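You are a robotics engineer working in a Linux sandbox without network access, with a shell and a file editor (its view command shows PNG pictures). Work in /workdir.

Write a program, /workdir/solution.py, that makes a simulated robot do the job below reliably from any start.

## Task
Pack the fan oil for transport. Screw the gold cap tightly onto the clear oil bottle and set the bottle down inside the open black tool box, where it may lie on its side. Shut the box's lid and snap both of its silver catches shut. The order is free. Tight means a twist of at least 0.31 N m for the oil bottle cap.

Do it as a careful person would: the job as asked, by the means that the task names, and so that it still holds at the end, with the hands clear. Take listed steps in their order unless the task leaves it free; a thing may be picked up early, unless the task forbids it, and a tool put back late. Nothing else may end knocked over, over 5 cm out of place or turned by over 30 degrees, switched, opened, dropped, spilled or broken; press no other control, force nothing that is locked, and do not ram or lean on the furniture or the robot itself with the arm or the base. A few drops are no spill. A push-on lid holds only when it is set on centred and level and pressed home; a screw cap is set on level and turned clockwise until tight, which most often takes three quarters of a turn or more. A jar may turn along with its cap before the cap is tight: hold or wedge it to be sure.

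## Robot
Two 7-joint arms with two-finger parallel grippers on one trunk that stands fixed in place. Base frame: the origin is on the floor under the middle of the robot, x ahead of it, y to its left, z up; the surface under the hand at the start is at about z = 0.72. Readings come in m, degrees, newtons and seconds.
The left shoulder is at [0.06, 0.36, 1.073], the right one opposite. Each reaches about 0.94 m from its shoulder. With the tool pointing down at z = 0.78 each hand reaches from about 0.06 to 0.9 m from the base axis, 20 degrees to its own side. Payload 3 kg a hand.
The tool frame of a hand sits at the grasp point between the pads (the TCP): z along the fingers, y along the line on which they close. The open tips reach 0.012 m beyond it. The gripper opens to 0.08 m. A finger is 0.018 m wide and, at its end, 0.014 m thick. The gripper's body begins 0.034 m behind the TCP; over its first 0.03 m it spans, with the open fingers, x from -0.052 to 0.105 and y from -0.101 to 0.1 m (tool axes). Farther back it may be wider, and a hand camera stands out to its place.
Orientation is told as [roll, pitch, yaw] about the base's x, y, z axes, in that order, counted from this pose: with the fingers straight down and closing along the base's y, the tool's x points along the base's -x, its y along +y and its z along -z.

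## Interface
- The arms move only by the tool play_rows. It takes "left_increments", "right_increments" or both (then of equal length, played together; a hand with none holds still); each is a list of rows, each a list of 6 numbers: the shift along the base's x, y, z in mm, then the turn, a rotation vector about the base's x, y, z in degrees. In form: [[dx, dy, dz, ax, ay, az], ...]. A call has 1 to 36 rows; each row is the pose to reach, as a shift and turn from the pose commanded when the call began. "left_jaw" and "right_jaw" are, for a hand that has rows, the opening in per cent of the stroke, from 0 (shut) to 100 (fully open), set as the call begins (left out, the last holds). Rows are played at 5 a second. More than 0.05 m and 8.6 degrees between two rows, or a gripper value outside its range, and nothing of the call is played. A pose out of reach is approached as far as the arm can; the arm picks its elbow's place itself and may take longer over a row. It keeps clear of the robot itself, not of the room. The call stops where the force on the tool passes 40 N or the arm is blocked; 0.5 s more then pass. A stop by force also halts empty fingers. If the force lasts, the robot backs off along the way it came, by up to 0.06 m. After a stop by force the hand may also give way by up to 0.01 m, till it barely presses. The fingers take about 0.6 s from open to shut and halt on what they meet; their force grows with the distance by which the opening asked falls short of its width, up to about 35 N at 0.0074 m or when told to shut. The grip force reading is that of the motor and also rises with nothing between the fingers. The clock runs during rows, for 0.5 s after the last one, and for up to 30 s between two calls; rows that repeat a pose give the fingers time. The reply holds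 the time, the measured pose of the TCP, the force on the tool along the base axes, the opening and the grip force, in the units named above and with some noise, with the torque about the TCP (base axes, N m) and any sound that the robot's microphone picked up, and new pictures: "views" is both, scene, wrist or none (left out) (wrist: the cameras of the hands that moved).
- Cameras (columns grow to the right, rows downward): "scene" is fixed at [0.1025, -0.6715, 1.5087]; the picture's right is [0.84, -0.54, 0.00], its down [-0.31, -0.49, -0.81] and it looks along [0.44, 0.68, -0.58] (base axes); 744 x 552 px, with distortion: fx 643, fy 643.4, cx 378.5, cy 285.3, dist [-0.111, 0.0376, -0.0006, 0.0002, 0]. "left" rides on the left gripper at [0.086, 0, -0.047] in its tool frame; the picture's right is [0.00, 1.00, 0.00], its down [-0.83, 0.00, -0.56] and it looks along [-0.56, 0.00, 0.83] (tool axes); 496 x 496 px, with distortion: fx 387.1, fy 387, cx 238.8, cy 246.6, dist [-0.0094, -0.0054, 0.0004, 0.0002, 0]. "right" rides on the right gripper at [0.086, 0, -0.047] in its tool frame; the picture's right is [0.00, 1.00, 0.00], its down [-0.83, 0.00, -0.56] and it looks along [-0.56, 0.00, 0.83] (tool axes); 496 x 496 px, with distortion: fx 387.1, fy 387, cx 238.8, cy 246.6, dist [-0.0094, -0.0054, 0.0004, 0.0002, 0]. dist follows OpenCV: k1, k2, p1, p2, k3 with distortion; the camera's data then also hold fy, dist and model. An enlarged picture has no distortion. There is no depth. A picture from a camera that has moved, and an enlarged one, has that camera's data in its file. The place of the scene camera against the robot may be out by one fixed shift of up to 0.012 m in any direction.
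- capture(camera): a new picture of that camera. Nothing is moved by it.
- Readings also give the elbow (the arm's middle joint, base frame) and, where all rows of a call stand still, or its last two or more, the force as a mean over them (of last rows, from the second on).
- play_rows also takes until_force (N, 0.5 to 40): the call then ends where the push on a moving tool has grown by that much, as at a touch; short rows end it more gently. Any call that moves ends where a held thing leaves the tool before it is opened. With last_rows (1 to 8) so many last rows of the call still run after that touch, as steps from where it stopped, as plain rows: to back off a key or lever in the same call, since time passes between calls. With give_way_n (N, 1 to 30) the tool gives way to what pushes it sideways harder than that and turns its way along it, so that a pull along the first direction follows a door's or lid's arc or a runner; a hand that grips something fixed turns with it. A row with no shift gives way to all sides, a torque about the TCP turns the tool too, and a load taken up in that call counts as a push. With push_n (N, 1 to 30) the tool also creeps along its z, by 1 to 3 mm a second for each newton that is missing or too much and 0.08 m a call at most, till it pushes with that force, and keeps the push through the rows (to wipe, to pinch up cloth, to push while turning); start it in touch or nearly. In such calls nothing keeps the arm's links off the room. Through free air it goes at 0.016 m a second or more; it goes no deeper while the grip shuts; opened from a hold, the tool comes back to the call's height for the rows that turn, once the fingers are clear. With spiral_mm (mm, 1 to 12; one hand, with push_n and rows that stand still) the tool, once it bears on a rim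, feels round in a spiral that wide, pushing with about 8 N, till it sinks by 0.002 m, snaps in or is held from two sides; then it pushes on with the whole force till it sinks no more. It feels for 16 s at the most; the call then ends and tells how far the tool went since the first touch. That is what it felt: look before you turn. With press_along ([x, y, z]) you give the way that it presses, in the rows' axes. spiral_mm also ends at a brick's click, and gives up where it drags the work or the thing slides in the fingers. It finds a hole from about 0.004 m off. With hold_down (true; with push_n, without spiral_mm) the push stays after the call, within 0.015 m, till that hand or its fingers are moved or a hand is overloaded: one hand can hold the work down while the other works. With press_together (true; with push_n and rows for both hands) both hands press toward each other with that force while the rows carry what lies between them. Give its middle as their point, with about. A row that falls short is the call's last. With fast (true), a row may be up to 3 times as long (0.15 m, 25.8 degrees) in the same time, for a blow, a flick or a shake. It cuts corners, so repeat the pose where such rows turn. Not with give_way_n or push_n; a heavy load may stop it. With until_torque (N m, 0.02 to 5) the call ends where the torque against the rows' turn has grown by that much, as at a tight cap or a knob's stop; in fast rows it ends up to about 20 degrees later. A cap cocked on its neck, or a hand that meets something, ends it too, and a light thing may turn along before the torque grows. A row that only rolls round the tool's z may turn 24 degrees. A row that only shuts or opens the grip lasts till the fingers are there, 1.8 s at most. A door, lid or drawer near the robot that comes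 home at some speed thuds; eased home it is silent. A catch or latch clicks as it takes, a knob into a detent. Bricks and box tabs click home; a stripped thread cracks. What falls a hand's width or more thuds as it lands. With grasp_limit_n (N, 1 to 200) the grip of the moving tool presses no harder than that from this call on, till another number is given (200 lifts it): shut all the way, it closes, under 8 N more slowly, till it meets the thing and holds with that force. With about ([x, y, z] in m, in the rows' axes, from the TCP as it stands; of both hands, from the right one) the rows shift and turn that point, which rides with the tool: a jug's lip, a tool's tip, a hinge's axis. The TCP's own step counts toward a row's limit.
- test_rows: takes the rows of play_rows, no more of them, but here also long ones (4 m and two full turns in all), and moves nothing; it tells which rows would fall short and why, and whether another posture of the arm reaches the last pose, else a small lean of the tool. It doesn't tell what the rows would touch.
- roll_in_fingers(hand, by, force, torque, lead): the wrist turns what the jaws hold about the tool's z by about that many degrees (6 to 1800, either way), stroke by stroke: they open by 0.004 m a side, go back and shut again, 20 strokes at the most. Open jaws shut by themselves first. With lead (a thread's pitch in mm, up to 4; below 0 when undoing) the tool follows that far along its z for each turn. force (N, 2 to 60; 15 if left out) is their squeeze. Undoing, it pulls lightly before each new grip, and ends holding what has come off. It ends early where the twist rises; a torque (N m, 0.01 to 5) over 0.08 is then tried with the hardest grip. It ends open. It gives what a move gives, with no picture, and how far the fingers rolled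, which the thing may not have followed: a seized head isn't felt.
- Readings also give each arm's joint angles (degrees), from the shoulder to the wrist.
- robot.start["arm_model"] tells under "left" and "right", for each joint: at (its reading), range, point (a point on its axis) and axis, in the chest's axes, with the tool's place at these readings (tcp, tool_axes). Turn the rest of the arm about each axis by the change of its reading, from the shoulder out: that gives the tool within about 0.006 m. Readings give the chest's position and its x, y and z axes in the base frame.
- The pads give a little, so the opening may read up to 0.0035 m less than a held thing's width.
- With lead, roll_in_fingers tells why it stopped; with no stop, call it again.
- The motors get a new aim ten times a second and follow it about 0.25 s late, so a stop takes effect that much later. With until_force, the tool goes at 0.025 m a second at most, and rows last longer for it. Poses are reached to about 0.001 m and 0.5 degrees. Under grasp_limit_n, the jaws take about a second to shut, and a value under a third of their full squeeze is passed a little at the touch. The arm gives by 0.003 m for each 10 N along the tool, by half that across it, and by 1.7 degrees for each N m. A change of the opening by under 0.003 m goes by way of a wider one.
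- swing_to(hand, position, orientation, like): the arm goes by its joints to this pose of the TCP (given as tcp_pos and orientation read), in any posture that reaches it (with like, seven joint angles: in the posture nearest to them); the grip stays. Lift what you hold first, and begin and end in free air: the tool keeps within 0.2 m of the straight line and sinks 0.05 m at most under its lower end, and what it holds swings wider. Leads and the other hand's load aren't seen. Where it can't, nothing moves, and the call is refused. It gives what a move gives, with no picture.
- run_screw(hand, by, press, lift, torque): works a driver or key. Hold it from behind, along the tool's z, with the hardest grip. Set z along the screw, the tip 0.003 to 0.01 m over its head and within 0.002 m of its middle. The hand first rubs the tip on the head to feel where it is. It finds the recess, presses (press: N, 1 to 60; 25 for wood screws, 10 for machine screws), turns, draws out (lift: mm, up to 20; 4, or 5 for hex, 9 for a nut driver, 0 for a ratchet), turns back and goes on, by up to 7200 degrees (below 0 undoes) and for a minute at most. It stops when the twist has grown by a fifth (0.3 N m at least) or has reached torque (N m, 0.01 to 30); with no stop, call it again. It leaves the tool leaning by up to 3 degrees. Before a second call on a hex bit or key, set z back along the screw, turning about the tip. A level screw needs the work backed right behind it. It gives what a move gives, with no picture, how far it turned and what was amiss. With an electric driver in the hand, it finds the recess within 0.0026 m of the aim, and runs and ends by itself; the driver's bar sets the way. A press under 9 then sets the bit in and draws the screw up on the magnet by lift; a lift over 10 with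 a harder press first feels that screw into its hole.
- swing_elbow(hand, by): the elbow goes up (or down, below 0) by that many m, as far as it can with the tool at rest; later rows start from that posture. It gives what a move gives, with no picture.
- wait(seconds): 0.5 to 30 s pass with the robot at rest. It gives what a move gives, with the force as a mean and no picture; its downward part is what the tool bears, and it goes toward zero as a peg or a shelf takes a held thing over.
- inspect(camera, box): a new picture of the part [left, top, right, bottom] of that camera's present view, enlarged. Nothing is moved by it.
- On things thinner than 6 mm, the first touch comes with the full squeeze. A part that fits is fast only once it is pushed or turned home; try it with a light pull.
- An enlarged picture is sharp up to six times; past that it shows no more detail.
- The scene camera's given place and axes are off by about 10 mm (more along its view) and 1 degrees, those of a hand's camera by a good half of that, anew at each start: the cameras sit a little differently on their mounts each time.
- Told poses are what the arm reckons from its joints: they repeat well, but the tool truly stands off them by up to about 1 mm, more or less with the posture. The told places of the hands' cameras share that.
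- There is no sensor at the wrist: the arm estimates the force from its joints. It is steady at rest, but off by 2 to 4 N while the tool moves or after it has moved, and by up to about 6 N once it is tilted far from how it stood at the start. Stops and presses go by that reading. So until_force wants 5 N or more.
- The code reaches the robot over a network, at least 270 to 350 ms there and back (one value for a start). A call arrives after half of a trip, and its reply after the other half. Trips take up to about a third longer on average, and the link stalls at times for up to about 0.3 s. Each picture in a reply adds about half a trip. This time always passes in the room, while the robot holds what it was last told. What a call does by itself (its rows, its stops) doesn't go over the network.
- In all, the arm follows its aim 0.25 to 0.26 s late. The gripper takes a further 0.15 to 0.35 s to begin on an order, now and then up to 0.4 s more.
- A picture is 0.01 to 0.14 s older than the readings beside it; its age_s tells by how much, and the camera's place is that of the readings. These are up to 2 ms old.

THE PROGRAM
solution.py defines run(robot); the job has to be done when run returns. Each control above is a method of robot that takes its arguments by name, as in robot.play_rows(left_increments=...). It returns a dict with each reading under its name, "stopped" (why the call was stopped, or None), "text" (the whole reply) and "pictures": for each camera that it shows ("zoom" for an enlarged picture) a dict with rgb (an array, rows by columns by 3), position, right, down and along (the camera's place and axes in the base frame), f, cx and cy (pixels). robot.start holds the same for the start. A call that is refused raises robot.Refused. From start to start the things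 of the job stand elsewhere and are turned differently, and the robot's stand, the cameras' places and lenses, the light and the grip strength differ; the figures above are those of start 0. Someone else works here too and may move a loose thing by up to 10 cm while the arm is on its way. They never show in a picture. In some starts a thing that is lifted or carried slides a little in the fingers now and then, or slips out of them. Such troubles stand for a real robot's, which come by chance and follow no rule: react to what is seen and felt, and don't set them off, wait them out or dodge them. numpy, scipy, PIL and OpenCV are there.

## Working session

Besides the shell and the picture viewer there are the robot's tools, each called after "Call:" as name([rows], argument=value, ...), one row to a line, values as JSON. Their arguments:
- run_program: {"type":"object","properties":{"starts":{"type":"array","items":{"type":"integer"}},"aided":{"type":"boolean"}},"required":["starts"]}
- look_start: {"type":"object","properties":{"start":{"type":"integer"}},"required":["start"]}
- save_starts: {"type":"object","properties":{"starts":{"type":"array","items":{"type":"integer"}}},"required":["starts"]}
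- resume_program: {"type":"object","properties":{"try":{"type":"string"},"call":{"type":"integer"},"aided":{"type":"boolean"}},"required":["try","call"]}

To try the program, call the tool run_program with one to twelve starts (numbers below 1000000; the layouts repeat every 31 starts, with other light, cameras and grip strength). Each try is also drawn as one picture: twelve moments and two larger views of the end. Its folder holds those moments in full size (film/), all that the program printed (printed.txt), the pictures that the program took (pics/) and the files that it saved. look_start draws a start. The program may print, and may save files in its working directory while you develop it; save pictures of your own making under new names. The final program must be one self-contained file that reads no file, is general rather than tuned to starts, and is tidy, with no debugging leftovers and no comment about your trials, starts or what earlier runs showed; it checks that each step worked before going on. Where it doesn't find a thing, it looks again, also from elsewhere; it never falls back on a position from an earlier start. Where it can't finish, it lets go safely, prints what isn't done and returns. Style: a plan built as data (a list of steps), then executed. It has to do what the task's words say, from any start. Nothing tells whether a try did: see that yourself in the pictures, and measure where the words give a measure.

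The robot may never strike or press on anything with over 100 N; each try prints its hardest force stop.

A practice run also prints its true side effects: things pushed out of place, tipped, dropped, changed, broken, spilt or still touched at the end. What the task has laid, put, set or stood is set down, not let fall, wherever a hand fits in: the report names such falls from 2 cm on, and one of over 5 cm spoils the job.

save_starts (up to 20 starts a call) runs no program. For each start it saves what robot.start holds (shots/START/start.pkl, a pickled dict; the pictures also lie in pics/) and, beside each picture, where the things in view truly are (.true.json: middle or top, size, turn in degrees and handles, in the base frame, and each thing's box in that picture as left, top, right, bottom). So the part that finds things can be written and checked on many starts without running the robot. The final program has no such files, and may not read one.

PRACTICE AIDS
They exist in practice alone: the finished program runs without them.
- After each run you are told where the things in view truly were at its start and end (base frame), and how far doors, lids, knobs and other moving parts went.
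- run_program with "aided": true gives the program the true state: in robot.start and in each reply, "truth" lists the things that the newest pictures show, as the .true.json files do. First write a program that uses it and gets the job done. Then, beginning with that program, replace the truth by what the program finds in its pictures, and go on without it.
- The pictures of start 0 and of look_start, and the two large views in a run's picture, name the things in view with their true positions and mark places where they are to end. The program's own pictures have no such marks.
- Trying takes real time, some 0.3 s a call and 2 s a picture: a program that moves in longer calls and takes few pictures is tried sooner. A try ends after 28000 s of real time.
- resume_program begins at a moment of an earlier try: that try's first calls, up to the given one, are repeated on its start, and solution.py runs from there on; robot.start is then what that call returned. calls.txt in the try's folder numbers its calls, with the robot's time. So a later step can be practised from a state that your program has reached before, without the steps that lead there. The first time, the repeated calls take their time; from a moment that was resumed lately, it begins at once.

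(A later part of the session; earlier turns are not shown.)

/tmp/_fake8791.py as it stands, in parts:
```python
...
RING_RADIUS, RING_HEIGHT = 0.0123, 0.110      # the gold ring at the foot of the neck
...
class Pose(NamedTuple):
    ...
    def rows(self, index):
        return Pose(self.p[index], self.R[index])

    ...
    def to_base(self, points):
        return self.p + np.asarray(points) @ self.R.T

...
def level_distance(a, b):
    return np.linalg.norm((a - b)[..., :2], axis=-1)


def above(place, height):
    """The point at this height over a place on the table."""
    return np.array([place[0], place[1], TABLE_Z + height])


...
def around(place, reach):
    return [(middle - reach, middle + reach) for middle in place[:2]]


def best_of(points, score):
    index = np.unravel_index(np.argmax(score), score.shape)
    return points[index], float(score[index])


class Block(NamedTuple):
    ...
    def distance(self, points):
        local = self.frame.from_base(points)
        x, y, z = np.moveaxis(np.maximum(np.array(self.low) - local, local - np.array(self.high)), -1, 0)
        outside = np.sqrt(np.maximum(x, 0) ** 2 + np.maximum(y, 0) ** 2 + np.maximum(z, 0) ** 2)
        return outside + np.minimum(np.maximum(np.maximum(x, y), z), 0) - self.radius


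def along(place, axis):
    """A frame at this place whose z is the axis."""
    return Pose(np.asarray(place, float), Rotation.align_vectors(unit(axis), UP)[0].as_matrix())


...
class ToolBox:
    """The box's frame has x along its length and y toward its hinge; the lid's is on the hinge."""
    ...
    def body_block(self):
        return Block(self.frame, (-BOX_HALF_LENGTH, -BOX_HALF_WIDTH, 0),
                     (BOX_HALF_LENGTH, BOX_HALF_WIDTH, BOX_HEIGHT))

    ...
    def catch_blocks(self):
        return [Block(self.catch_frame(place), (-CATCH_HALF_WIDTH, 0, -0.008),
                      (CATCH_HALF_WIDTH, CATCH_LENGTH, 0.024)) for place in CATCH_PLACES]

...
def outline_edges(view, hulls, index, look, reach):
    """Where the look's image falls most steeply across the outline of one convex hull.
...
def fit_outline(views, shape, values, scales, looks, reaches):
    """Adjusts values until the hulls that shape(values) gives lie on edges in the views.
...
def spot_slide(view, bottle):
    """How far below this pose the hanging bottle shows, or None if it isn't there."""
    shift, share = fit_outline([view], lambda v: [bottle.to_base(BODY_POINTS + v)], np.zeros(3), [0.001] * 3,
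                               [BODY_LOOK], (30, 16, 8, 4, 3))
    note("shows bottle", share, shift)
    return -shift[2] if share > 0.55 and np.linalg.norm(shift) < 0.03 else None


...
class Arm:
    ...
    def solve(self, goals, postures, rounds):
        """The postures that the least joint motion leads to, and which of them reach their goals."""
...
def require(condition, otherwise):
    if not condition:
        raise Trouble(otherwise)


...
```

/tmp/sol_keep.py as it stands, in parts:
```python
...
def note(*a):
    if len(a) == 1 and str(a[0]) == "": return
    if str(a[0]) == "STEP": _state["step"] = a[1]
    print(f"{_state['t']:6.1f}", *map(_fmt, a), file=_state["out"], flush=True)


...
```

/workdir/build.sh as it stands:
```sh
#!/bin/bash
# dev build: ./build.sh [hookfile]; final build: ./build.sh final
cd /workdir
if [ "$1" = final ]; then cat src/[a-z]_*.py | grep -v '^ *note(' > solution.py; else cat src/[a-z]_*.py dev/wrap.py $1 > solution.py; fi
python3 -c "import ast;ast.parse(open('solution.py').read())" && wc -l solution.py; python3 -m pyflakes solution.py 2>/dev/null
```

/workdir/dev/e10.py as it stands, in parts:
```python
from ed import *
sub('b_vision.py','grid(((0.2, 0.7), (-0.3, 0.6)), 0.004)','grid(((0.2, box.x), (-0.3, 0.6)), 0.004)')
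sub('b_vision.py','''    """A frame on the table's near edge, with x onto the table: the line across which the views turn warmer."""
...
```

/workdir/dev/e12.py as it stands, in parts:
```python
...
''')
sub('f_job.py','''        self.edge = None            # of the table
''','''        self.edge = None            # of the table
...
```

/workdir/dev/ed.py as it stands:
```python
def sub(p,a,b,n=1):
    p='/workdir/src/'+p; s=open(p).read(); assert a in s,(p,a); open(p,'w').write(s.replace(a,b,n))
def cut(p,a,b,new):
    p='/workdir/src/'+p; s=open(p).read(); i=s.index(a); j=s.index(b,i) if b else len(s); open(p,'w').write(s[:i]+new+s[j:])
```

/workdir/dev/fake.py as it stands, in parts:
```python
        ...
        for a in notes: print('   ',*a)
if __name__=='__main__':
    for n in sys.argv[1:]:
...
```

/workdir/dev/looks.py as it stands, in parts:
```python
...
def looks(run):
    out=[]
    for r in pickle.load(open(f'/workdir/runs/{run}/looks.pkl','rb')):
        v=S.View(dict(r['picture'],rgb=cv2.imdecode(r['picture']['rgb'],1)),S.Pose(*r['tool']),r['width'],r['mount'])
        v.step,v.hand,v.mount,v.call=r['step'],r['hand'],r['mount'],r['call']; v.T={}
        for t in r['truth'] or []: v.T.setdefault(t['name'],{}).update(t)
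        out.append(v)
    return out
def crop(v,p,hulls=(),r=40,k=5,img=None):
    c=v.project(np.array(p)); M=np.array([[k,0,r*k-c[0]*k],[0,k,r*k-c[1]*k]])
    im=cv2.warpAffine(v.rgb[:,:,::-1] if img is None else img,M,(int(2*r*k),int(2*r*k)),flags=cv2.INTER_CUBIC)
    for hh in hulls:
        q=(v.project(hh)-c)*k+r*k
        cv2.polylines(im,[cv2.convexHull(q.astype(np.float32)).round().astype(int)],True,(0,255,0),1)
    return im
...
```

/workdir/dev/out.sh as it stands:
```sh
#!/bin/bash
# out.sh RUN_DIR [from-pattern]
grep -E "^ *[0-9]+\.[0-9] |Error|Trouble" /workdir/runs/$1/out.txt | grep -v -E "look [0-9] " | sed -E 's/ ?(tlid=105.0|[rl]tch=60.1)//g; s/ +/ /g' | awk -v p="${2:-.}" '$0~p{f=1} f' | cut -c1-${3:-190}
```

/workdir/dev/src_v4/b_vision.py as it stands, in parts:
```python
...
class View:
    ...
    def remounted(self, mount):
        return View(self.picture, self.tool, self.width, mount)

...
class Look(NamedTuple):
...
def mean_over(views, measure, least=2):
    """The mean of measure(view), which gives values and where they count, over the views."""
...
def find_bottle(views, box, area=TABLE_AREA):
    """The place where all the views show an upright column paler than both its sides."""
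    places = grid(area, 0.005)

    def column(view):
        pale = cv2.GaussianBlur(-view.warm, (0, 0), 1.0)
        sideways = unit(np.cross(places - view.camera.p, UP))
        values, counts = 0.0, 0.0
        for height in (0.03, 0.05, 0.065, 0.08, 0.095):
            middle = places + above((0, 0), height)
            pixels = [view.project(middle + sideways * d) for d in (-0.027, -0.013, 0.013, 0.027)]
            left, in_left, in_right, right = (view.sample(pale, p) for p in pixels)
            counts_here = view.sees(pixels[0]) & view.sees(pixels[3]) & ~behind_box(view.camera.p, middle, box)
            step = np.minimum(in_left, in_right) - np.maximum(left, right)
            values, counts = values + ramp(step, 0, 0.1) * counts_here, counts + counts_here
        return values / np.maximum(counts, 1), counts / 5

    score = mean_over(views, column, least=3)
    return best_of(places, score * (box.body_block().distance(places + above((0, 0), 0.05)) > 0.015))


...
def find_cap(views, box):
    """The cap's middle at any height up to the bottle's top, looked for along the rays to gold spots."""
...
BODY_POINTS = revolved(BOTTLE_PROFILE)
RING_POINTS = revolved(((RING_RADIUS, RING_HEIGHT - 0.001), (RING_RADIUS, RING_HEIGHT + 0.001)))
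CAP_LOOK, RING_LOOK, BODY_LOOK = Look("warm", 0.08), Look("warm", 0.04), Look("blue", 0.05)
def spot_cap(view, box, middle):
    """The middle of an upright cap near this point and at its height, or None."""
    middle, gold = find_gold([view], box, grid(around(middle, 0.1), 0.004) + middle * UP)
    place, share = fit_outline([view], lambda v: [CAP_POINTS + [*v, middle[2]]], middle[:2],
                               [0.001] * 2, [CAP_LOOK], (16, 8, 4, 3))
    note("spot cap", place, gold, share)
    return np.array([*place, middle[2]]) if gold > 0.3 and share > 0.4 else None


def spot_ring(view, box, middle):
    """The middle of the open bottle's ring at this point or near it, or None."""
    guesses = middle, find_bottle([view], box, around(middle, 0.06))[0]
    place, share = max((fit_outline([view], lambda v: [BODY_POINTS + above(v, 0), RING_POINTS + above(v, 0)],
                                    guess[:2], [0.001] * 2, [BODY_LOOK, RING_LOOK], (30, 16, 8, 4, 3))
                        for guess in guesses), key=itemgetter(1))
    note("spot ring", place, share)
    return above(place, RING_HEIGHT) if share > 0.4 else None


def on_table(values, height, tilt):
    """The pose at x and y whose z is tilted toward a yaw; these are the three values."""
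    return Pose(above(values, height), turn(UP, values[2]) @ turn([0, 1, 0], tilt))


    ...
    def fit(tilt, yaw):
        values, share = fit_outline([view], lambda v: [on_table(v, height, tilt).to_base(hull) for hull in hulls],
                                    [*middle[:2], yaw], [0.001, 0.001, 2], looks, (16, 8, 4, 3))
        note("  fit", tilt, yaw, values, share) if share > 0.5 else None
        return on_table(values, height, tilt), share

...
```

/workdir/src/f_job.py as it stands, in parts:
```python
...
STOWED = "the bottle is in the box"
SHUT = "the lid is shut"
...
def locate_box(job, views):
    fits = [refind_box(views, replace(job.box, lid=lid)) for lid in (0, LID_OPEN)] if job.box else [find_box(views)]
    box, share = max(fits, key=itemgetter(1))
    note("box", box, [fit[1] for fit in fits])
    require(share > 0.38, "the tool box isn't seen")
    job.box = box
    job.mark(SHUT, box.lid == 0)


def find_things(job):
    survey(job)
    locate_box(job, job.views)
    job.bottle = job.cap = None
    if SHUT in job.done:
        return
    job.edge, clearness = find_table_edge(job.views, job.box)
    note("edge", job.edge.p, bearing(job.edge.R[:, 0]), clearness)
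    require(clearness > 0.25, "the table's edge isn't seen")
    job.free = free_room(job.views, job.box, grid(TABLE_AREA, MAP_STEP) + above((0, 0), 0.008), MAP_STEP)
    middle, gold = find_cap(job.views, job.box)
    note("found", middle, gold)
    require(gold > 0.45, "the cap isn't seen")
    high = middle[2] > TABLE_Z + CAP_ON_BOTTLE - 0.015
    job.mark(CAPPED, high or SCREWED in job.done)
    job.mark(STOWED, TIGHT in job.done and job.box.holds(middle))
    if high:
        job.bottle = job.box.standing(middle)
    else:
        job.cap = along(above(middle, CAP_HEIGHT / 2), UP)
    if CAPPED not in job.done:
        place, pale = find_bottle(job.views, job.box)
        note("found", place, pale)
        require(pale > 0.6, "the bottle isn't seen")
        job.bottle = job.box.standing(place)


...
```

```bash
cd /workdir/runs; python3 - <<'EOF'
import glob,re,numpy as np
D={}
for f in sorted(glob.glob('02[6-9]_*/out.txt')+glob.glob('03[1-9]_*/out.txt')):
    if f[:3] in('028','029','030') or '3127' in f: continue
    step=''
    for l in open(f):
        w=l.split()
        if len(w)<2: continue
        if w[1]=='STEP': step=' '.join(w[2:5])
        add=lambda k,v:D.setdefault(k,[]).append((round(float(v),2),f[:-8].replace('start','')))
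        if w[1]=='box':
            v=eval(w[-1]); add('box '+step,max(v))
            if len(v)>1: add('box margin '+step,abs(v[0]-v[1]))
        elif w[1]=='edge': add('edge',w[-1])
        elif w[1]=='found': add('pale' if re.search(r' 0\. *\]',l) else 'gold',w[-1])
        elif w[1:3]==['spot','cap']: add('cap share',w[-1]); add('cap gold',w[-2])
        elif w[1:3]==['spot','ring']: add('ring',w[-1])
        elif w[1:3]==['on','table']: add('table share',w[-1]); add('table gold',w[-2])
        elif w[1]=='shows': add('shows',w[3])
        elif w[1]=='stowed': add('stowed',w[-1])
        elif w[1]=='hollow': add('-hollow',-float(w[2]))
        elif w[1]=='bias': add('-bias mm',-1000*np.linalg.norm([float(x) for x in re.search(r'\[(.*?)\]',l).group(1).split()]))
for k,v in D.items(): print(k,len(v),sorted(v)[:4])
EOF
```

```text
box find the things 71 [(0.57, '032_3130'), (0.57, '034_757785'), (0.58, '026_1569'), (0.58, '034_544637')]
gold 71 [(0.75, '031_1567'), (0.75, '032_3105'), (0.75, '034_963559'), (0.76, '026_1569')]
pale 60 [(0.69, '035_58883'), (0.73, '034_707557'), (0.74, '032_3116'), (0.75, '034_370392')]
table share 122 [(0.62, '031_1579'), (0.67, '031_1579'), (0.69, '031_1579'), (0.71, '031_1579')]
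table gold 122 [(0.88, '031_1579'), (0.92, '035_58883'), (0.96, '031_1579'), (0.96, '035_479170')]
-hollow 118 [(-1.27, '031_1579'), (-1.2, '031_1579'), (-1.11, '031_1579'), (-1.02, '031_1579')]
cap share 375 [(0.0, '031_1579'), (0.51, '035_665427'), (0.52, '034_370392'), (0.54, '034_963559')]
cap gold 375 [(0.14, '031_1579'), (0.77, '026_1569'), (0.78, '032_3119'), (0.8, '026_1574')]
-bias mm 243 [(-4.11, '026_1574'), (-3.42, '034_668539'), (-3.4, '032_3109'), (-3.32, '034_265697')]
ring 116 [(0.13, '031_1567'), (0.15, '031_1578'), (0.4, '035_58883'), (0.4, '035_58883')]
shows 50 [(0.67, '031_1567'), (0.68, '026_1569'), (0.7, '027_1553'), (0.71, '032_3120')]
box stand the bottle 50 [(0.55, '035_35650'), (0.56, '032_3110'), (0.57, '032_3130'), (0.57, '034_544637')]
box margin stand the bottle 50 [(0.21, '026_1577'), (0.22, '026_1575'), (0.23, '035_665427'), (0.26, '034_265697')]
stowed 50 [(0.62, '034_668539'), (0.83, '032_3109'), (0.83, '034_759687'), (0.84, '032_3108')]
box shut the lid 50 [(0.47, '034_544637'), (0.47, '035_35650'), (0.48, '032_3120'), (0.48, '034_861012')]
box margin shut the lid 50 [(0.28, '031_1567'), (0.31, '027_1552'), (0.31, '034_544637'), (0.32, '032_3120')]
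box check the lid 50 [(0.46, '035_665427'), (0.49, '034_861012'), (0.5, '032_3110'), (0.5, '032_3122')]
box margin check the lid 50 [(0.25, '035_665427'), (0.3, '032_3130'), (0.32, '031_1567'), (0.32, '034_861012')]
box margin find the things 21 [(0.23, '032_3122'), (0.26, '034_757785'), (0.27, '032_3122'), (0.28, '032_3122')]
edge 54 [(0.45, '032_3122'), (0.48, '035_58883'), (0.49, '035_479170'), (0.5, '035_479170')]
```

```bash
cd /workdir/dev; cat looks.py load.py t_ring.py | head -90; grep -h "spot ring" ../runs/0[23]*/out.txt | awk '{print $NF}' | sort -n | head -24 | tr '\n' ' '; grep -E -B1 "spot ring|seat|bias" ../runs/035_start58883/out.txt | head -24 | cut -c1-120
```

```text
from load import *; S=load('f'); from mont import mont
np.set_printoptions(precision=4,suppress=True,linewidth=200)
def looks(run):
    out=[]
    for r in pickle.load(open(f'/workdir/runs/{run}/looks.pkl','rb')):
        v=S.View(dict(r['picture'],rgb=cv2.imdecode(r['picture']['rgb'],1)),S.Pose(*r['tool']),r['width'],r['mount'])
        v.step,v.hand,v.mount,v.call=r['step'],r['hand'],r['mount'],r['call']; v.T={}
        for t in r['truth'] or []: v.T.setdefault(t['name'],{}).update(t)
        out.append(v)
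    return out
def crop(v,p,hulls=(),r=40,k=5,img=None):
    c=v.project(np.array(p)); M=np.array([[k,0,r*k-c[0]*k],[0,k,r*k-c[1]*k]])
    im=cv2.warpAffine(v.rgb[:,:,::-1] if img is None else img,M,(int(2*r*k),int(2*r*k)),flags=cv2.INTER_CUBIC)
    for hh in hulls:
        q=(v.project(hh)-c)*k+r*k
        cv2.polylines(im,[cv2.convexHull(q.astype(np.float32)).round().astype(int)],True,(0,255,0),1)
    return im
def draw(v,hulls=()):
    im=v.rgb[:,:,::-1].copy()
    for hh in hulls: cv2.polylines(im,[cv2.convexHull(v.project(hh).astype(np.float32)).round().astype(int)],True,(0,255,0),1)
    return im
def true_box(a,lid=105):
    b=[v.T['tool box'] for v in a if 'tool box' in v.T][0]; c=b.get('centre',b.get('top')); return S.ToolBox(c[0],c[1],b['yaw'],lid)
import glob,sys,types,pickle,time
import numpy as np, cv2
def load(upto='z'):
    src=''.join(open(f).read() for f in sorted(glob.glob('/workdir/src/[a-z]_*.py')) if f.split('/')[-1][0]<=upto)
    open('/tmp/_sol.py','w').write(src)
    sys.path.insert(0,'/tmp'); sys.modules.pop('_sol',None); sys.dont_write_bytecode=True
    import _sol; return _sol
from looks import *
import glob,os
S.note=lambda *a:None
for d in sorted(glob.glob('/workdir/runs/0[12]*_start*')):
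    if not os.path.exists(d+'/looks.pkl') or os.path.basename(d)<sys.argv[1]: continue
    a=looks(os.path.basename(d)); out=[]
    b=[v.T['tool box'] for v in a if 'centre' in v.T.get('tool box',{})]
    if not b: continue
    b=b[0]; box=S.ToolBox(*b['centre'][:2],b['yaw'])
    for v in a:
        if v.step.startswith(('set the cap','make room')) and abs(v.tool.p[2]-0.9)<0.0015:
            t=np.array(v.T['oil bottle']['centre'])
            r=[]
            for g in (v.tool.p, v.tool.p+[0.03,0.02,0],v.tool.p+[-0.03,0.05,0]):
                p,sh=S.fit_outline([v], lambda x: [S.BODY_POINTS + S.above(x, 0), S.RING_POINTS + S.above(x, 0)], g[:2], [0.001] * 2, [S.BODY_LOOK, S.RING_LOOK], (30, 16, 8, 4, 3))
                r.append('%.2f/%.0f'%(sh,1000*np.linalg.norm(p-t[:2])))
            out.append(' '.join(r))
    print(os.path.basename(d),' | '.join(out))
0.1329 0.1462 0.4012 0.4012 0.4583 0.4717 0.4841 0.4904 0.503 0.537 0.5432 0.5471 0.5733 0.5817 0.5823 0.5828 0.5844 0.5921 0.5926 0.5933 0.5946 0.596 0.5965 0.5974   69.8 spot cap [0.6186 0.2219] 1 0.9259
  69.8 bias [ 0.0013 -0.0003] [0.6193 0.2208 0.732 ]
--
  88.2   look 14 call 51 l [0.54   0.1848 0.8995] 0.0238 
  88.2 spot ring [0.5425 0.1879] 0.4012
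  93.4   look 15 call 53 l [0.5404 0.1856 0.9004] 0.0238 
  93.4 spot ring [0.5395 0.1834] 0.4012
  93.4 bias [ 0.0029 -0.0003] [0.542  0.1849 0.83  ]
--
  99.5   ! 57 row 9 (left hand): the force on the tool changed by as much as w 
  99.5 seat [ 0.0001 -0.0001  0.0163]
 103.3   ! 60 row 5 (left hand): the force on the tool changed by as much as w 
 103.3 seat [-0.0002  0.0008  0.0171]
 107.1   ! 63 row 5 (left hand): the force on the tool changed by as much as w 
 107.1 seat [-0.0013 -0.0004  0.0173]
 112.2   ! 66 row 11 (left hand): the force on the tool changed by as much as  
 112.2 seat [ 0.0018 -0.0001 -0.0001]
--
 123.7 spot cap [0.5435 0.1838] 1 0.9853
 123.7 bias [ 0.0002 -0.0002] [0.5437 0.1836 0.845 ]
--
 175.5 spot cap [0.544  0.1823] 1 0.6462
 175.5 bias [-0.0007 -0.0001] [0.5447 0.1823 0.845 ]
```

```bash
cd /workdir/dev; cat mont.py; cat > t_ring2.py <<'EOF'
from looks import *
S.note=lambda *a:None
ims=[]
for run,idx,t in (('035_start58883',(14,15),(0.543,0.184)),('035_start921346',(14,),(0.542,0.073))):
  a=looks(run)
  for i in idx:
    v=a[i]; shape=lambda x:[S.BODY_POINTS + S.above(x, 0), S.RING_POINTS + S.above(x, 0)]
    p,sh=S.fit_outline([v],shape,t,[0.001]*2,[S.BODY_LOOK,S.RING_LOOK],(30,16,8,4,3)); print(p,sh)
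    im=v.rgb[:,:,::-1].copy()
    for k,l in enumerate([S.BODY_LOOK,S.RING_LOOK]):
        w,n,e,c=S.outline_edges(v,shape(p),k,l,3); print(k,len(e),c)
        for q in e: cv2.circle(im,tuple(q.round().astype(int).tolist()),1,(0,255,0),-1)
    g=lambda x,s:cv2.cvtColor(np.clip(128+s*x,0,255).astype(np.uint8),cv2.COLOR_GRAY2BGR)
    ims.append(np.hstack([x[120:460,90:400] for x in (v.rgb[:,:,::-1],im,g(v.blue,200),g(v.warm,300))]))
cv2.imwrite('m1.png',np.vstack(ims))
EOF
python3 t_ring2.py
```

```text
import sys, cv2, numpy as np
def mont(files, cols, scale, out, labels=None):
    ims=[]
    for i,f in enumerate(files):
        im=cv2.imread(f) if isinstance(f,str) else f.copy()
        im=cv2.resize(im,None,fx=scale,fy=scale,interpolation=cv2.INTER_AREA if scale<1 else cv2.INTER_CUBIC)
        if labels: cv2.putText(im,str(labels[i]),(5,18),0,0.6,(0,255,255),2)
        ims.append(im)
    h=max(i.shape[0] for i in ims); w=max(i.shape[1] for i in ims)
    rows=(len(ims)+cols-1)//cols
    M=np.zeros((rows*h,cols*w,3),np.uint8)
    for i,im in enumerate(ims):
        r,c=divmod(i,cols); M[r*h:r*h+im.shape[0],c*w:c*w+im.shape[1]]=im
    cv2.imwrite(out,M)
[0.5425 0.1878] 0.4012345679012346
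0 102 111
1 50 51
[0.5395 0.1834] 0.4012345679012346
0 98 111
1 50 51
[0.5415 0.0745] 0.6708860759493671
0 93 106
1 52 52
```

View /workdir/dev/m1.png

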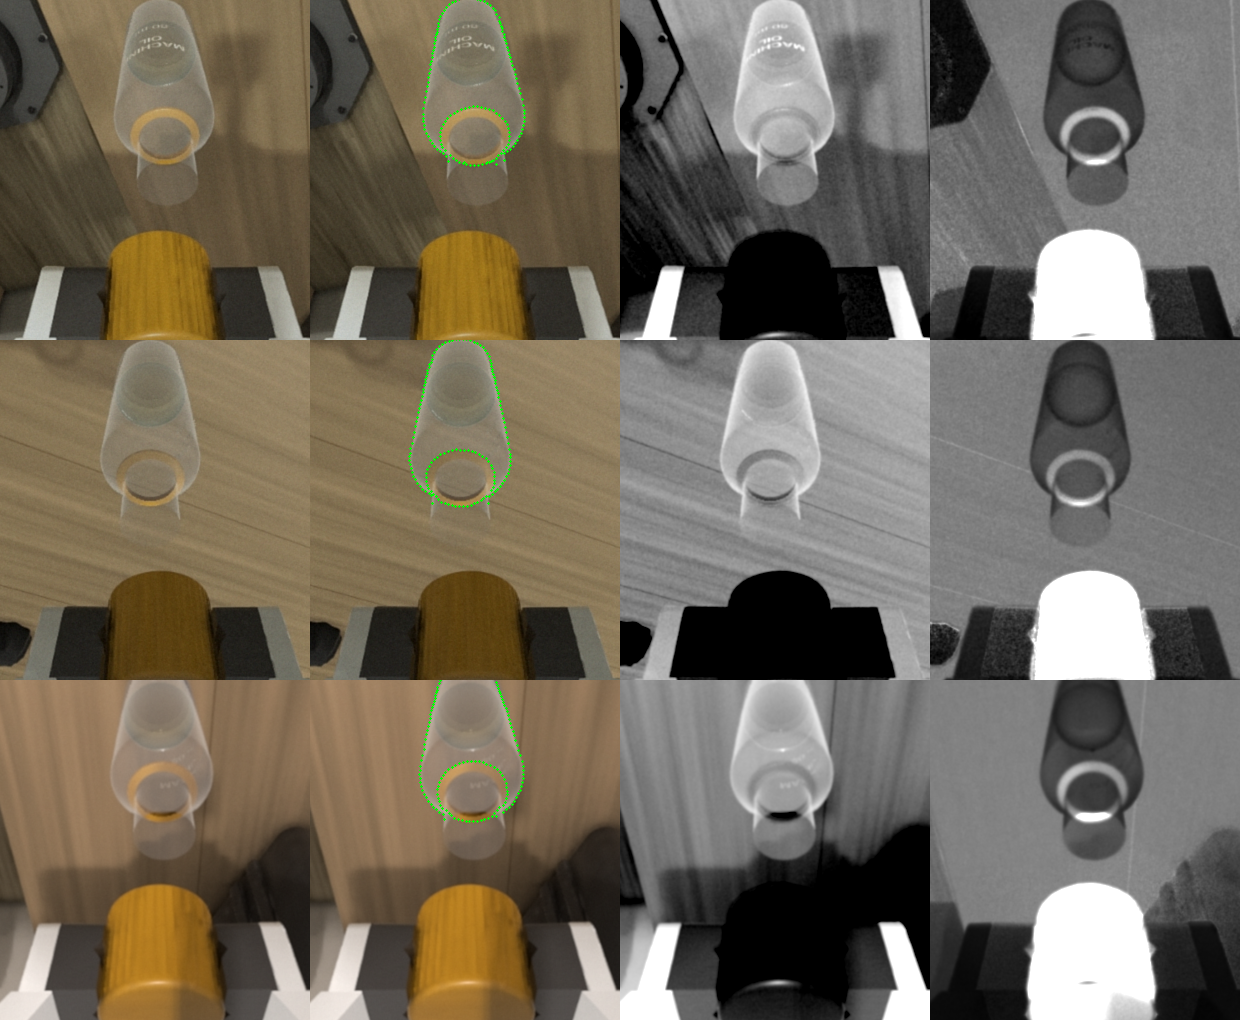

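```bash
cd /workdir/dev; cat > t_ring3.py <<'EOF'
from looks import *
import glob,os,re
S.note=lambda *a:None
B,Rg=S.BODY_POINTS,S.RING_POINTS
models={'rigid':(lambda x:[B+S.above(x,0),Rg+S.above(x,0)],0),
 'z':(lambda x:[B+S.above(x,x[2]),Rg+S.above(x,x[2])],1),
 'apart':(lambda x:[B+S.above(x[:2]+x[2:4],0),Rg+S.above(x,0)],2),
 'apart+bz':(lambda x:[B+S.above(x,0)+x[2:5],Rg+S.above(x,0)],3),
 'apart+z':(lambda x:[B+S.above(x[:2]+x[2:4],x[4]),Rg+S.above(x,x[4])],3)}
vec=lambda s:np.array([float(x) for x in s.split()])
cases=[]
for d in sorted(glob.glob('/workdir/runs/02[67]*_start*')+glob.glob('/workdir/runs/03[245]*_start*')):
    L=open(d+'/out.txt').read().splitlines()
    seats=[i for i,l in enumerate(L) if ' seat ' in l]
    if not seats: continue
    bi=max(i for i in range(seats[-1]) if ' bias ' in L[i]); old=vec(re.findall(r'\[(.*?)\]',L[bi])[1])
    idx=[int(l.split()[2]) for l in L[:bi] if ' look ' in l][-2:]
    a=looks(os.path.basename(d)); cases.append((os.path.basename(d),[a[i] for i in idx],old+vec(re.findall(r'\[(.*?)\]',L[seats[-1]])[0]),a[idx[1]+1].tool))
res={k:[] for k in models}
for name,vs,true,tool in cases:
    for k,(shape,n) in models.items():
        f=[S.fit_outline([v],shape,[*v.tool.p[:2]]+[0]*n,[0.001]*(2+n),[S.BODY_LOOK,S.RING_LOOK],(30,16,8,4,3)) for v in vs]
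        e=np.linalg.solve((vs[0].tool.R-vs[1].tool.R)[:2,:2],f[0][0][:2]-f[1][0][:2]); p=f[1][0][:2]-vs[1].tool.R[:2,:2]@e
        err=1000*(true[:2]-p); y=tool.R[:2,1]
        wrong=S.fit_outline([vs[0]],shape,[*(vs[0].tool.to_base([0,0.04,0])[:2])]+[0]*n,[0.001]*(2+n),[S.BODY_LOOK,S.RING_LOOK],(30,16,8,4,3))
        res[k].append([*err,err@[y[1],-y[0]],err@y,min(f[0][1],f[1][1]),1000*np.linalg.norm(e),wrong[1]*(np.linalg.norm(wrong[0][:2]-p)>0.008)])
for k,r in res.items():
    r=np.array(r); print(k,len(r),'mean',r[:,:4].mean(0).round(2),'sd',r[:,:4].std(0).round(2),'max',np.linalg.norm(r[:,:2],axis=1).max().round(1),'share',np.sort(r[:,4])[:4].round(2),'bias',r[:,5].max().round(1),'wrong',np.sort(r[:,6])[-3:].round(2))
EOF
python3 t_ring3.py
```

```text
rigid 47 mean [ 0.11 -0.26  0.   -0.14] sd [0.79 0.94 0.98 0.79] max 2.6 share [0.4  0.47 0.53 0.55] bias 3.4 wrong [0.22 0.23 0.31]
z 47 mean [ 0.07 -0.25 -0.01 -0.15] sd [0.79 0.97 1.   0.78] max 2.8 share [0.77 0.78 0.79 0.8 ] bias 2.2 wrong [0.28 0.31 0.35]
apart 47 mean [ 0.14 -0.28  0.05 -0.16] sd [0.79 0.95 0.98 0.8 ] max 2.6 share [0.57 0.61 0.62 0.66] bias 3.5 wrong [0.25 0.28 0.31]
apart+bz 47 mean [ 0.14 -0.28  0.05 -0.16] sd [0.79 0.95 0.98 0.8 ] max 2.6 share [0.66 0.69 0.69 0.72] bias 3.5 wrong [0.29 0.31 0.37]
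apart+z 47 mean [ 0.08 -0.34 -0.03 -0.18] sd [0.79 0.93 0.97 0.8 ] max 2.9 share [0.79 0.8  0.81 0.81] bias 2.3 wrong [0.29 0.29 0.38]
```

```bash
cd /workdir/dev; cat > t_cap4.py <<'EOF'
from looks import *
import glob,os,re
S.note=lambda *a:None
vec=lambda s:np.array([float(x) for x in s.split()])
res={}
for d in sorted(glob.glob('/workdir/runs/02[56]*_start*')+glob.glob('/workdir/runs/03[245]*_start*')):
    L=open(d+'/out.txt').read().splitlines(); a=looks(os.path.basename(d))
    for bi,l in enumerate(L):
        if ' bias ' in l and 'spot cap' in L[bi-1]:
            old=vec(re.findall(r'\[(.*?)\]',l)[1]); vs=[a[i] for i in [int(l.split()[2]) for l in L[:bi] if ' look ' in l][-2:]]
            t=vs[1].T.get('oil bottle cap',{}).get('centre',[np.nan]*3)
            for k,(shape,n) in {'rigid':(lambda x:[S.CAP_POINTS+[*x,old[2]]],0),'z':(lambda x:[S.CAP_POINTS+x+[0,0,old[2]]],1)}.items():
                f=[S.fit_outline([v],shape,[*(old[:2]+0.002)]+[0]*n,[0.001]*(2+n),[S.CAP_LOOK],(16,8,4,3)) for v in vs]
                e=np.linalg.solve((vs[0].tool.R-vs[1].tool.R)[:2,:2],f[0][0][:2]-f[1][0][:2]); p=f[1][0][:2]-vs[1].tool.R[:2,:2]@e
                res.setdefault((k,old[2]>0.8),[]).append([*(1000*(t[:2]-p)),min(f[0][1],f[1][1]),1000*np.linalg.norm(e)])
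for k,r in sorted(res.items()):
    r=np.array(r); print(k,len(r),'sd',np.nanstd(r[:,:2],0).round(2),'max',np.nanmax(np.linalg.norm(r[:,:2],axis=1)).round(1),'share',np.sort(r[:,2])[:6].round(2),'bias',r[:,3].max().round(1))
EOF
python3 t_cap4.py
```

```text
('rigid', np.False_) 52 sd [0.82 0.78] max 2.0 share [0.66 0.83 0.84 0.84 0.84 0.85] bias 2.4
('rigid', np.True_) 128 sd [0.71 0.63] max 2.0 share [0.51 0.52 0.55 0.59 0.6  0.6 ] bias 4.1
('z', np.False_) 52 sd [0.8  0.78] max 2.0 share [0.84 0.85 0.88 0.89 0.89 0.89] bias 2.4
('z', np.True_) 128 sd [0.78 0.76] max 2.7 share [0.68 0.72 0.73 0.74 0.81 0.82] bias 4.1
```

```bash
cd /workdir/dev; python3 - <<'EOF'
from ed import *
cut('b_vision.py','def spot_ring(','def on_table(','''def spot_ring(view, box, middle):
    """The middle of the open bottle's ring at this point or near it, or None.

    The height is fitted too, so that an error in the camera's own height doesn't spoil the fit.
    """
    guesses = middle, find_bottle([view], box, around(middle, 0.06))[0]
    place, share = max((fit_outline([view], lambda foot: [BODY_POINTS + foot, RING_POINTS + foot], above(guess, 0),
                                    [0.001] * 3, [BODY_LOOK, RING_LOOK], (30, 16, 8, 4, 3))
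                        for guess in guesses), key=itemgetter(1))
    note("spot ring", place, share)
    return above(place, RING_HEIGHT) if share > 0.55 else None


''')
sub('b_vision.py','return np.array([*place, middle[2]]) if gold > 0.3 and share > 0.4 else None','return np.array([*place, middle[2]]) if gold > 0.45 and share > 0.3 else None')
EOF
cat > t_pale.py <<'EOF'
from looks import *
import glob,os,re
S.note=lambda *a:None
out=[]
for d in sorted(glob.glob('/workdir/runs/02[56]*_start*')+glob.glob('/workdir/runs/03[245]*_start*')):
    L=open(d+'/out.txt').read(); a=looks(os.path.basename(d))
    box=S.ToolBox(*map(float,re.search(r'Box\((.*?)\)',L).group(1).split(',')))
    m={h:[v.mount for v in a if v.hand==h][-1] for h in S.HANDS}
    n=[v.step for v in a].index(next(v.step for v in a if not v.step.startswith('find')))
    vs=[v.remounted(m[v.hand]) for v in a[:n]]
    keep=S.best_of; got=[]
    S.best_of=lambda p,s:(got.append((p,s)),keep(p,s))[1]
    p,s=S.find_bottle(vs,box); P,Sc=got[-1]; s2=Sc[S.level_distance(P,p)>0.04].max()
    c,g=S.find_cap(vs,box); P,Sc=got[-1]; g2=Sc[S.level_distance(P,c)>0.04].max(); S.best_of=keep
    hol=[float(x) for x in re.findall(r'hollow (\S+)',L)[:2]]
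    out.append((s,s2,g,g2,max(hol+[-9])))
out=np.array(out); print(len(out))
for k,name in enumerate(('pale','pale2','gold','gold2','hollow')): print(name,np.sort(out[:,k])[:5].round(2),np.sort(out[:,k])[-5:].round(2))
EOF
python3 t_pale.py
```

```text
48
pale [0.69 0.73 0.74 0.75 0.79] [0.97 0.98 0.99 1.   1.  ]
pale2 [0.26 0.28 0.28 0.29 0.29] [0.48 0.57 0.59 0.62 0.63]
gold [0.75 0.75 0.76 0.82 0.84] [0.95 0.96 0.98 0.98 0.98]
gold2 [0.16 0.16 0.16 0.16 0.17] [0.2  0.2  0.2  0.2  0.26]
hollow [-0.08 -0.07 -0.07 -0.07 -0.07] [-0.01 -0.01 -0.01 -0.01 -0.  ]
```

```bash
cd /workdir/dev; cat > t_pale2.py <<'EOF'
from looks import *
import glob,os,re
S.note=lambda *a:None
def cases():
  for d in sorted(glob.glob('/workdir/runs/02[0-6]*_start*')+glob.glob('/workdir/runs/03[245]*_start*')):
    if not os.path.exists(d+'/looks.pkl'): continue
    L=open(d+'/out.txt').read(); a=looks(os.path.basename(d))
    if not a or not a[0].step.startswith('find') or 'Box(' not in L or 'spot ring' not in L: continue
    box=S.ToolBox(*map(float,re.search(r'Box\((.*?)\)',L).group(1).split(',')))
    m={h:[v.mount for v in a if v.hand==h][-1] for h in S.HANDS}
    n=[v.step for v in a].index(next(v.step for v in a if not v.step.startswith('find')))
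    yield os.path.basename(d),[v.remounted(m[v.hand]) for v in a[:n]],box
if __name__=='__main__':
  out=[]
  for name,vs,box in cases():
    keep=S.best_of; got=[]
    S.best_of=lambda p,s:(got.append((p,s)),keep(p,s))[1]
    p,s=S.find_bottle(vs,box); P,Sc=got[-1]; p2,s2=keep(P,Sc*(S.level_distance(P,p)>0.04)); S.best_of=keep
    out.append((s-s2,name,p,s,p2,s2,vs))
  out.sort(key=lambda o:o[0]); print(len(out)); rows=[]
  for o in out[:8]: print(o[1],o[2][:2],round(o[3],2),o[4][:2],round(o[5],2))
  for o in out[:4]:
    for p in (o[2],o[4]): rows.append(np.hstack([crop(v,S.above(p,0.06),[S.BODY_POINTS+S.above(p,0)] if p is o[4] else [],r=60,k=1) for v in (o[6]*2)[:10]]))
  cv2.imwrite('m1.png',np.vstack(rows))
EOF
python3 t_pale2.py
```

```text
47
034_start265697 [ 0.505 -0.02 ] 0.85 [ 0.495 -0.485] 0.62
035_start665427 [0.455 0.195] 0.86 [0.465 0.045] 0.59
026_start1577 [ 0.505 -0.015] 0.86 [ 0.495 -0.49 ] 0.57
034_start707557 [0.495 0.19 ] 0.73 [ 0.745 -0.2  ] 0.44
035_start58883 [0.54  0.185] 0.69 [ 0.465 -0.4  ] 0.34
034_start370392 [0.495 0.19 ] 0.75 [0.765 0.445] 0.38
032_start3116 [0.485 0.405] 0.74 [0.715 0.445] 0.36
032_start3110 [0.52  0.045] 0.81 [ 0.715 -0.135] 0.35
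```

View /workdir/dev/m1.png

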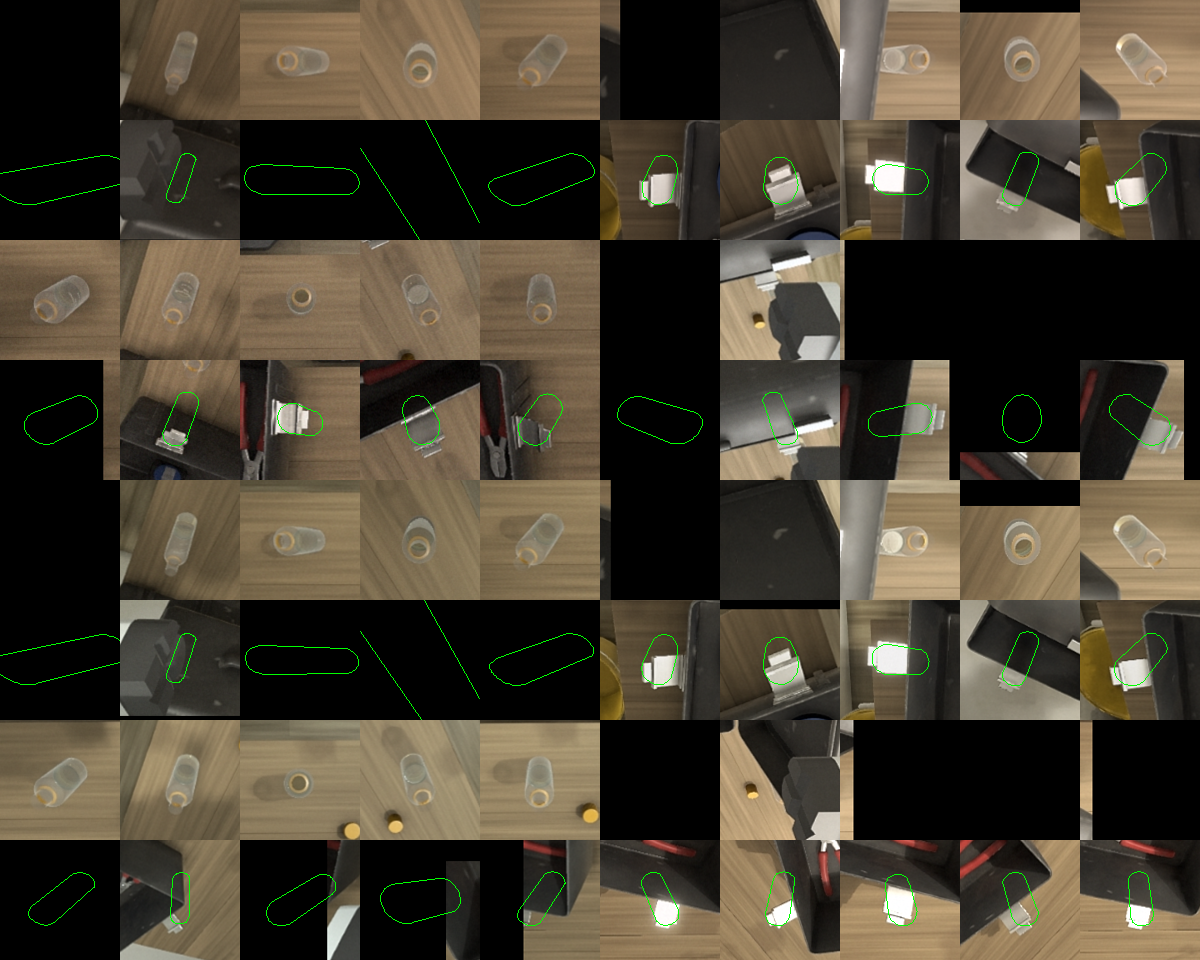

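```bash
cd /workdir/dev; python3 - <<'EOF'
from ed import *
sub('b_vision.py','''    score = mean_over(views, column, least=3)
    return best_of(places, score * (box.body_block().distance(places + above((0, 0), 0.05)) > 0.015))
''','''    gaps = [block.distance(places + above((0, 0), RING_HEIGHT)) for block in (box.body_block(), *box.catch_blocks())]
    return best_of(places, mean_over(views, column, least=3) * (np.min(gaps, axis=0) > 0.012))
''')
sub('f_job.py','require(pale > 0.6,','require(pale > 0.52,')
sub('f_job.py','require(share > 0.38, "the tool box','require(share > 0.34, "the tool box')
sub('f_job.py','''    if SHUT in job.done:
        return
    job.edge''','''    if SHUT in job.done:
        return require(STOWED in job.done, "the lid has fallen shut too early")
    job.edge''')
EOF
python3 t_pale.py; cat t_hang.py | head -30
```

```text
48
pale [0.69 0.73 0.74 0.75 0.79] [0.97 0.98 0.99 1.   1.  ]
pale2 [0.26 0.28 0.28 0.29 0.29] [0.37 0.38 0.38 0.39 0.4 ]
gold [0.75 0.75 0.76 0.82 0.84] [0.95 0.96 0.98 0.98 0.98]
gold2 [0.16 0.16 0.16 0.16 0.17] [0.2  0.2  0.2  0.2  0.26]
hollow [-0.08 -0.07 -0.07 -0.07 -0.07] [-0.01 -0.01 -0.01 -0.01 -0.  ]
from looks import *
import glob,os
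sh=[]; S.note=lambda *a:sh.append(a[1]*(np.linalg.norm(a[2])<0.025))
for d in sorted(glob.glob('/workdir/runs/01[6789]*_start*')):
    a=looks(os.path.basename(d)); out=[]
    for v in a:
        if 0.02<v.width<0.027 and v.step.startswith(('tighten','stand the','bring')) and v.tool.p[2]<1.2:
            S.shows_bottle(v,v.tool@S.along([0,0,0.1305],-S.UP)); out.append('%s%.2f'%(v.step[0],sh[-1]))
        if v.step.startswith(('set the cap')):
            S.shows_bottle(v,v.tool@S.along([0,0,0.1305],-S.UP)); out.append('(%.2f)'%(sh[-1]))
    print(os.path.basename(d),*out)
```

```bash
cd /workdir/dev; cat > t_hang.py <<'EOF'
from looks import *
import glob,os
sh=[]; S.note=lambda *a:sh.append(a[1]*(np.linalg.norm(a[2])<0.03)); pos=[];neg=[]
for d in sorted(glob.glob('/workdir/runs/02[6]*_start*')+glob.glob('/workdir/runs/03[245]*_start*')):
    for v in looks(os.path.basename(d)):
        if v.step.startswith('tighten') and v.hand=='right' and v.tool.p[2]<1.2: S.spot_slide(v,v.tool@S.along(0.125*S.UP,-S.UP)); pos.append(sh[-1])
        elif v.step.startswith(('pick up the cap','see that','snap')): S.spot_slide(v,v.tool@S.along(0.125*S.UP,-S.UP)); neg.append(sh[-1])
print(len(pos),np.sort(pos)[:8].round(2),len(neg),np.sort(neg)[-8:].round(2))
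EOF
python3 t_hang.py; grep -h -E "^ *[0-9.]+ +fit |on table" ../runs/03[45]_*/out.txt | awk '$2=="fit"{ if($3==0) u=$NF; else if($NF>l) l=$NF } $2=="on"{print u+0.15-l; u=0; l=0}' | sort -n | head -8 | tr '\n' ' '
```

```text
43 [0.68 0.71 0.72 0.73 0.74 0.75 0.77 0.78] 360 [0.33 0.34 0.36 0.36 0.37 0.44 0.48 0.51]
-0.8065 -0.1035 0.0334 0.1636 0.1877 0.1895 0.2052 0.2071 
```

```bash
cd /workdir/dev; for f in ../runs/03[245]_*/out.txt; do grep -E "^ *[0-9.]+ +fit |on table" $f | awk -v f=$f '$2=="fit"{ if($3==0) u=$NF; else if($NF>l) l=$NF } $2=="on"{if(u+0.15-l<0.17) print f,$1,u,l; u=0; l=0}'; done; ./out.sh 035_start479170 "STEP set the cap" 130 | grep -v -E "look|posture|fit " | head -40
```

```text
../runs/032_start3127/out.txt 51.2 0.8043 0.8085
../runs/032_start3130/out.txt 89.5 0.8043 0.8125
../runs/034_start757785/out.txt 56.6 0.8261 0.8125
../runs/035_start479170/out.txt 146.7 0.8182 0.9348
../runs/035_start479170/out.txt 150.1 0.5909 0.8444
../runs/035_start479170/out.txt 159.6 0 0.9565
 79.5 STEP set the cap on the bottle
 79.5 carry 18 [1.009,0.7993,0.125,0.14]
 85.9 ! 48 row 25 (left hand): the held thing left the tool; the commanded thud
 85.9 TROUBLE the left hand lost what it held 
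 85.9 STEP free the hands
 95.8 STEP find the things
 134.9 box Box(0.6523,-0.2645,212.3,105.0) [0.2783,0.6703]
 134.9 edge [ 0.476 -0.3 0.72 ] 0 0.4988
 134.9 found [0.6564 0.2056 0.73 ] 0.9672
 134.9 found [0.71 0.07 0. ] 0.9671
 134.9 STEP make room for a hand at the cap
 134.9 STEP see that the cap stands on its rim
 146.7 on table [0.6556 0.2067 0.732 ] [0. 0. 1.] 1 0.8182
 146.7 hollow -0.06963 [-0.159 -0.0041] 0.2627
 150.1 on table [0.655 0.205 0.732] [ 0.7484 -0.6632 0. ] 1 0.8444
 150.1 hollow -0.03704 [-0.1317 0.0288] -0.05806
 159.6 on table [0.6566 0.205 0.732 ] [-0.7071 0.7071 0. ] 0.9581 0.9565
 159.6 hollow 0.009899 [-0.0918 0.5044] -0.5682
 159.6 hands [1.264,None]
 173.3 take [-0.0004 -0.0001 0.0008] 0.0238
 180.2 ! 99 row 4 (left hand): the force on the tool changed by as much as w 
 181.6 ! 100 row 2 (left hand): the force on the tool changed by as much as w 
 194.3 on table [0.6486 0.205 0.732 ] [0. 0. 1.] 1 0.8667
 194.3 hollow -0.02932 [-0.0518 0.0158] 0.1054
 197.3 on table [0.6483 0.2031 0.732 ] [0. 0. 1.] 1 0.9556
 197.3 hollow -0.02146 [-0.0717 0.0096] 0.3301
 197.3 STEP pick up the cap
 205.1 spot cap [0.6504 0.2054] 1 0.9836
 210.3 spot cap [0.6485 0.2023] 0.9154 0.9833
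 210.3 bias [0.0016 0.0012] [0.6502 0.2034 0.732 ]
 220.7 take [-0.0002 -0.0005 -0. ] 0.024
 220.7 STEP set the cap on the bottle
 220.7 carry 18 [0.9392,0.8898,0.1458,0]
 226.6 carried [ 0. -0. -0. -0. -0. -0. -0.]
 227.8 spot ring [0.7112 0.0676] 0.8138
 233.1 spot ring [0.7136 0.0723] 0.7877
 233.1 bias [0.0027 0.0011] [0.7135 0.0694 0.83 ]
 233.1 carry 12 [0.09335,0.89,0.003619,0]
 237.2 carried [-18. 3. 23. -0. -19. 2. 10.]
 243.7 ! 134 row 10 (left hand): the force on the tool changed by as much as 
```

```bash
cd /workdir; ./build.sh final; python3 - <<'EOF'
import ast,re,collections
src=open('solution.py').read(); t=ast.parse(src)
words=collections.Counter(re.findall(r'[A-Za-z_]\w*',src))
names=set()
for n in ast.walk(t):
    if isinstance(n,(ast.FunctionDef,ast.ClassDef)): names.add(n.name)
    elif isinstance(n,ast.Name) and isinstance(n.ctx,ast.Store): names.add(n.id)
    elif isinstance(n,ast.alias): names.add(n.asname or n.name)
    elif isinstance(n,ast.Attribute) and isinstance(n.ctx,ast.Store): names.add(n.attr)
print('once:',[n for n in names if words[n]==1])
for f in ast.walk(t):
    if isinstance(f,ast.FunctionDef):
        st={n.id for n in ast.walk(f) if isinstance(n,ast.Name) and isinstance(n.ctx,ast.Store)}|{a.arg for a in f.args.args}
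        ld={n.id for n in ast.walk(f) if isinstance(n,ast.Name) and isinstance(n.ctx,ast.Load)}
        if st-ld-{'_','self'}: print(f.name,st-ld-{'_'})
print('long',[i for i,l in enumerate(src.splitlines(),1) if len(l)>120])
print([l for l in src.splitlines() if re.search(r'note\(|truth|open\(|_tb|trial|pickle',l)])
print('blank runs',len(re.findall(r'\n\n\n\n',src)), repr(src[-60:]))
EOF
grep -n "#" solution.py | grep -v -- "------" | cut -c1-150; python3 -c "
import random
random.seed(77)
l=list(range(31)); random.shuffle(l); s=[31*random.randint(200,32000)+k for k in l]
print(s[:11]); print(s[11:21]); print(s[21:])"
```

```text
1805 solution.py
once: ['run', '__matmul__']
long []
[]
blank runs 0 ' " + "; ".join(undone) if undone else "The oil is packed.")\n'
29:TABLE_AREA = ((0.28, 1.0), (-0.65, 0.7))      # x and y between which things are looked for
38:RING_RADIUS, RING_HEIGHT = 0.0123, 0.110      # the gold ring at the foot of the neck
40:THREAD_HEIGHT = 0.1155                        # of the cap's rim where the thread begins
41:CAP_ON_BOTTLE = 0.125                         # the height of the cap's middle when it is screwed down
47:CATCH_PLACES = (-0.112, 0.112)                # along the box's front
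48:CATCH_PIVOT = (0.108, 0.103)                  # before the box's middle, above the table
401:    image: str                  # the view's image in which the part is bright
402:    contrast: float             # the least fall of that image at an edge
403:    hidden_by: tuple = ()       # the other parts that may hide its outline
708:FIXTURES = [Block(ORIGIN, (-2, -2, 0), (2, -0.8, 3)),                       # beyond the work space
709:            Block(ORIGIN, (-0.1, -0.42, 0), (0.14, 0.42, 0.74), 0.02),      # the trunk
710:            Block(ORIGIN, (0.06, 0.36, 0.7), (0.06, 0.36, 1.05), 0.11),     # the shoulders
715:           Block(ORIGIN, (0.076, -0.012, -0.068), (0.104, 0.012, -0.045), 0.011),   # the camera
719:SWING = np.array([35, 35, 35, 35, 60, 60, 150])     # the most that each joint turns in one swing
780:        self.sense = np.sign(self.axes[0][2])   # the two arms count their rolls opposite ways
782:        self.low[3], self.high[5] = 34, 140     # neither a straight elbow nor a folded wrist
935:        self.load = None        # the cap, or the bottle held by its cap, as a block in the tool's frame
936:        self.taken_at = None    # the tool's pose where it took the load
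937:        self.variety = 0.0      # grows with each trouble, so that other ways get their turn
1035:                    warnings.simplefilter("ignore")     # a level tool has more than one set of angles
1045:CAP_GRIP = 0.0055           # of the TCP over the cap's middle
1046:SLACK = 0.024               # the fingers open this much wider than what they take
1048:BODY_GRIP, NECK_GRIP = 0.062, 0.128     # of the TCP over the bottle's foot
1049:LOW_GRIP = 0.0195           # of the TCP over the table, on a thing that lies there
1171:UNSEEN = Block(ORIGIN, (0.25, -2, 0), (2, 2, 1.08))     # all that may stand on the table
1182:        self.views = []             # of the last survey
1183:        self.edge = None            # of the table
1184:        self.free = None            # a map of how far each place on it is from any thing
1186:        self.bottle = None          # its foot and axis, while it is out of the hands
1187:        self.cap = None             # its middle and axis, while it lies loose
1759:    serves: str = ""        # the step is left out once this holds
[548621, 483270, 214419, 235364, 200916, 79233, 88413, 864961, 209496, 714450, 575145]
[921588, 450762, 610935, 721600, 553443, 83716, 107622, 858952, 820286, 724768]
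[757595, 221603, 761090, 340259, 869391, 95332, 102616, 592203, 474711, 846635]
```

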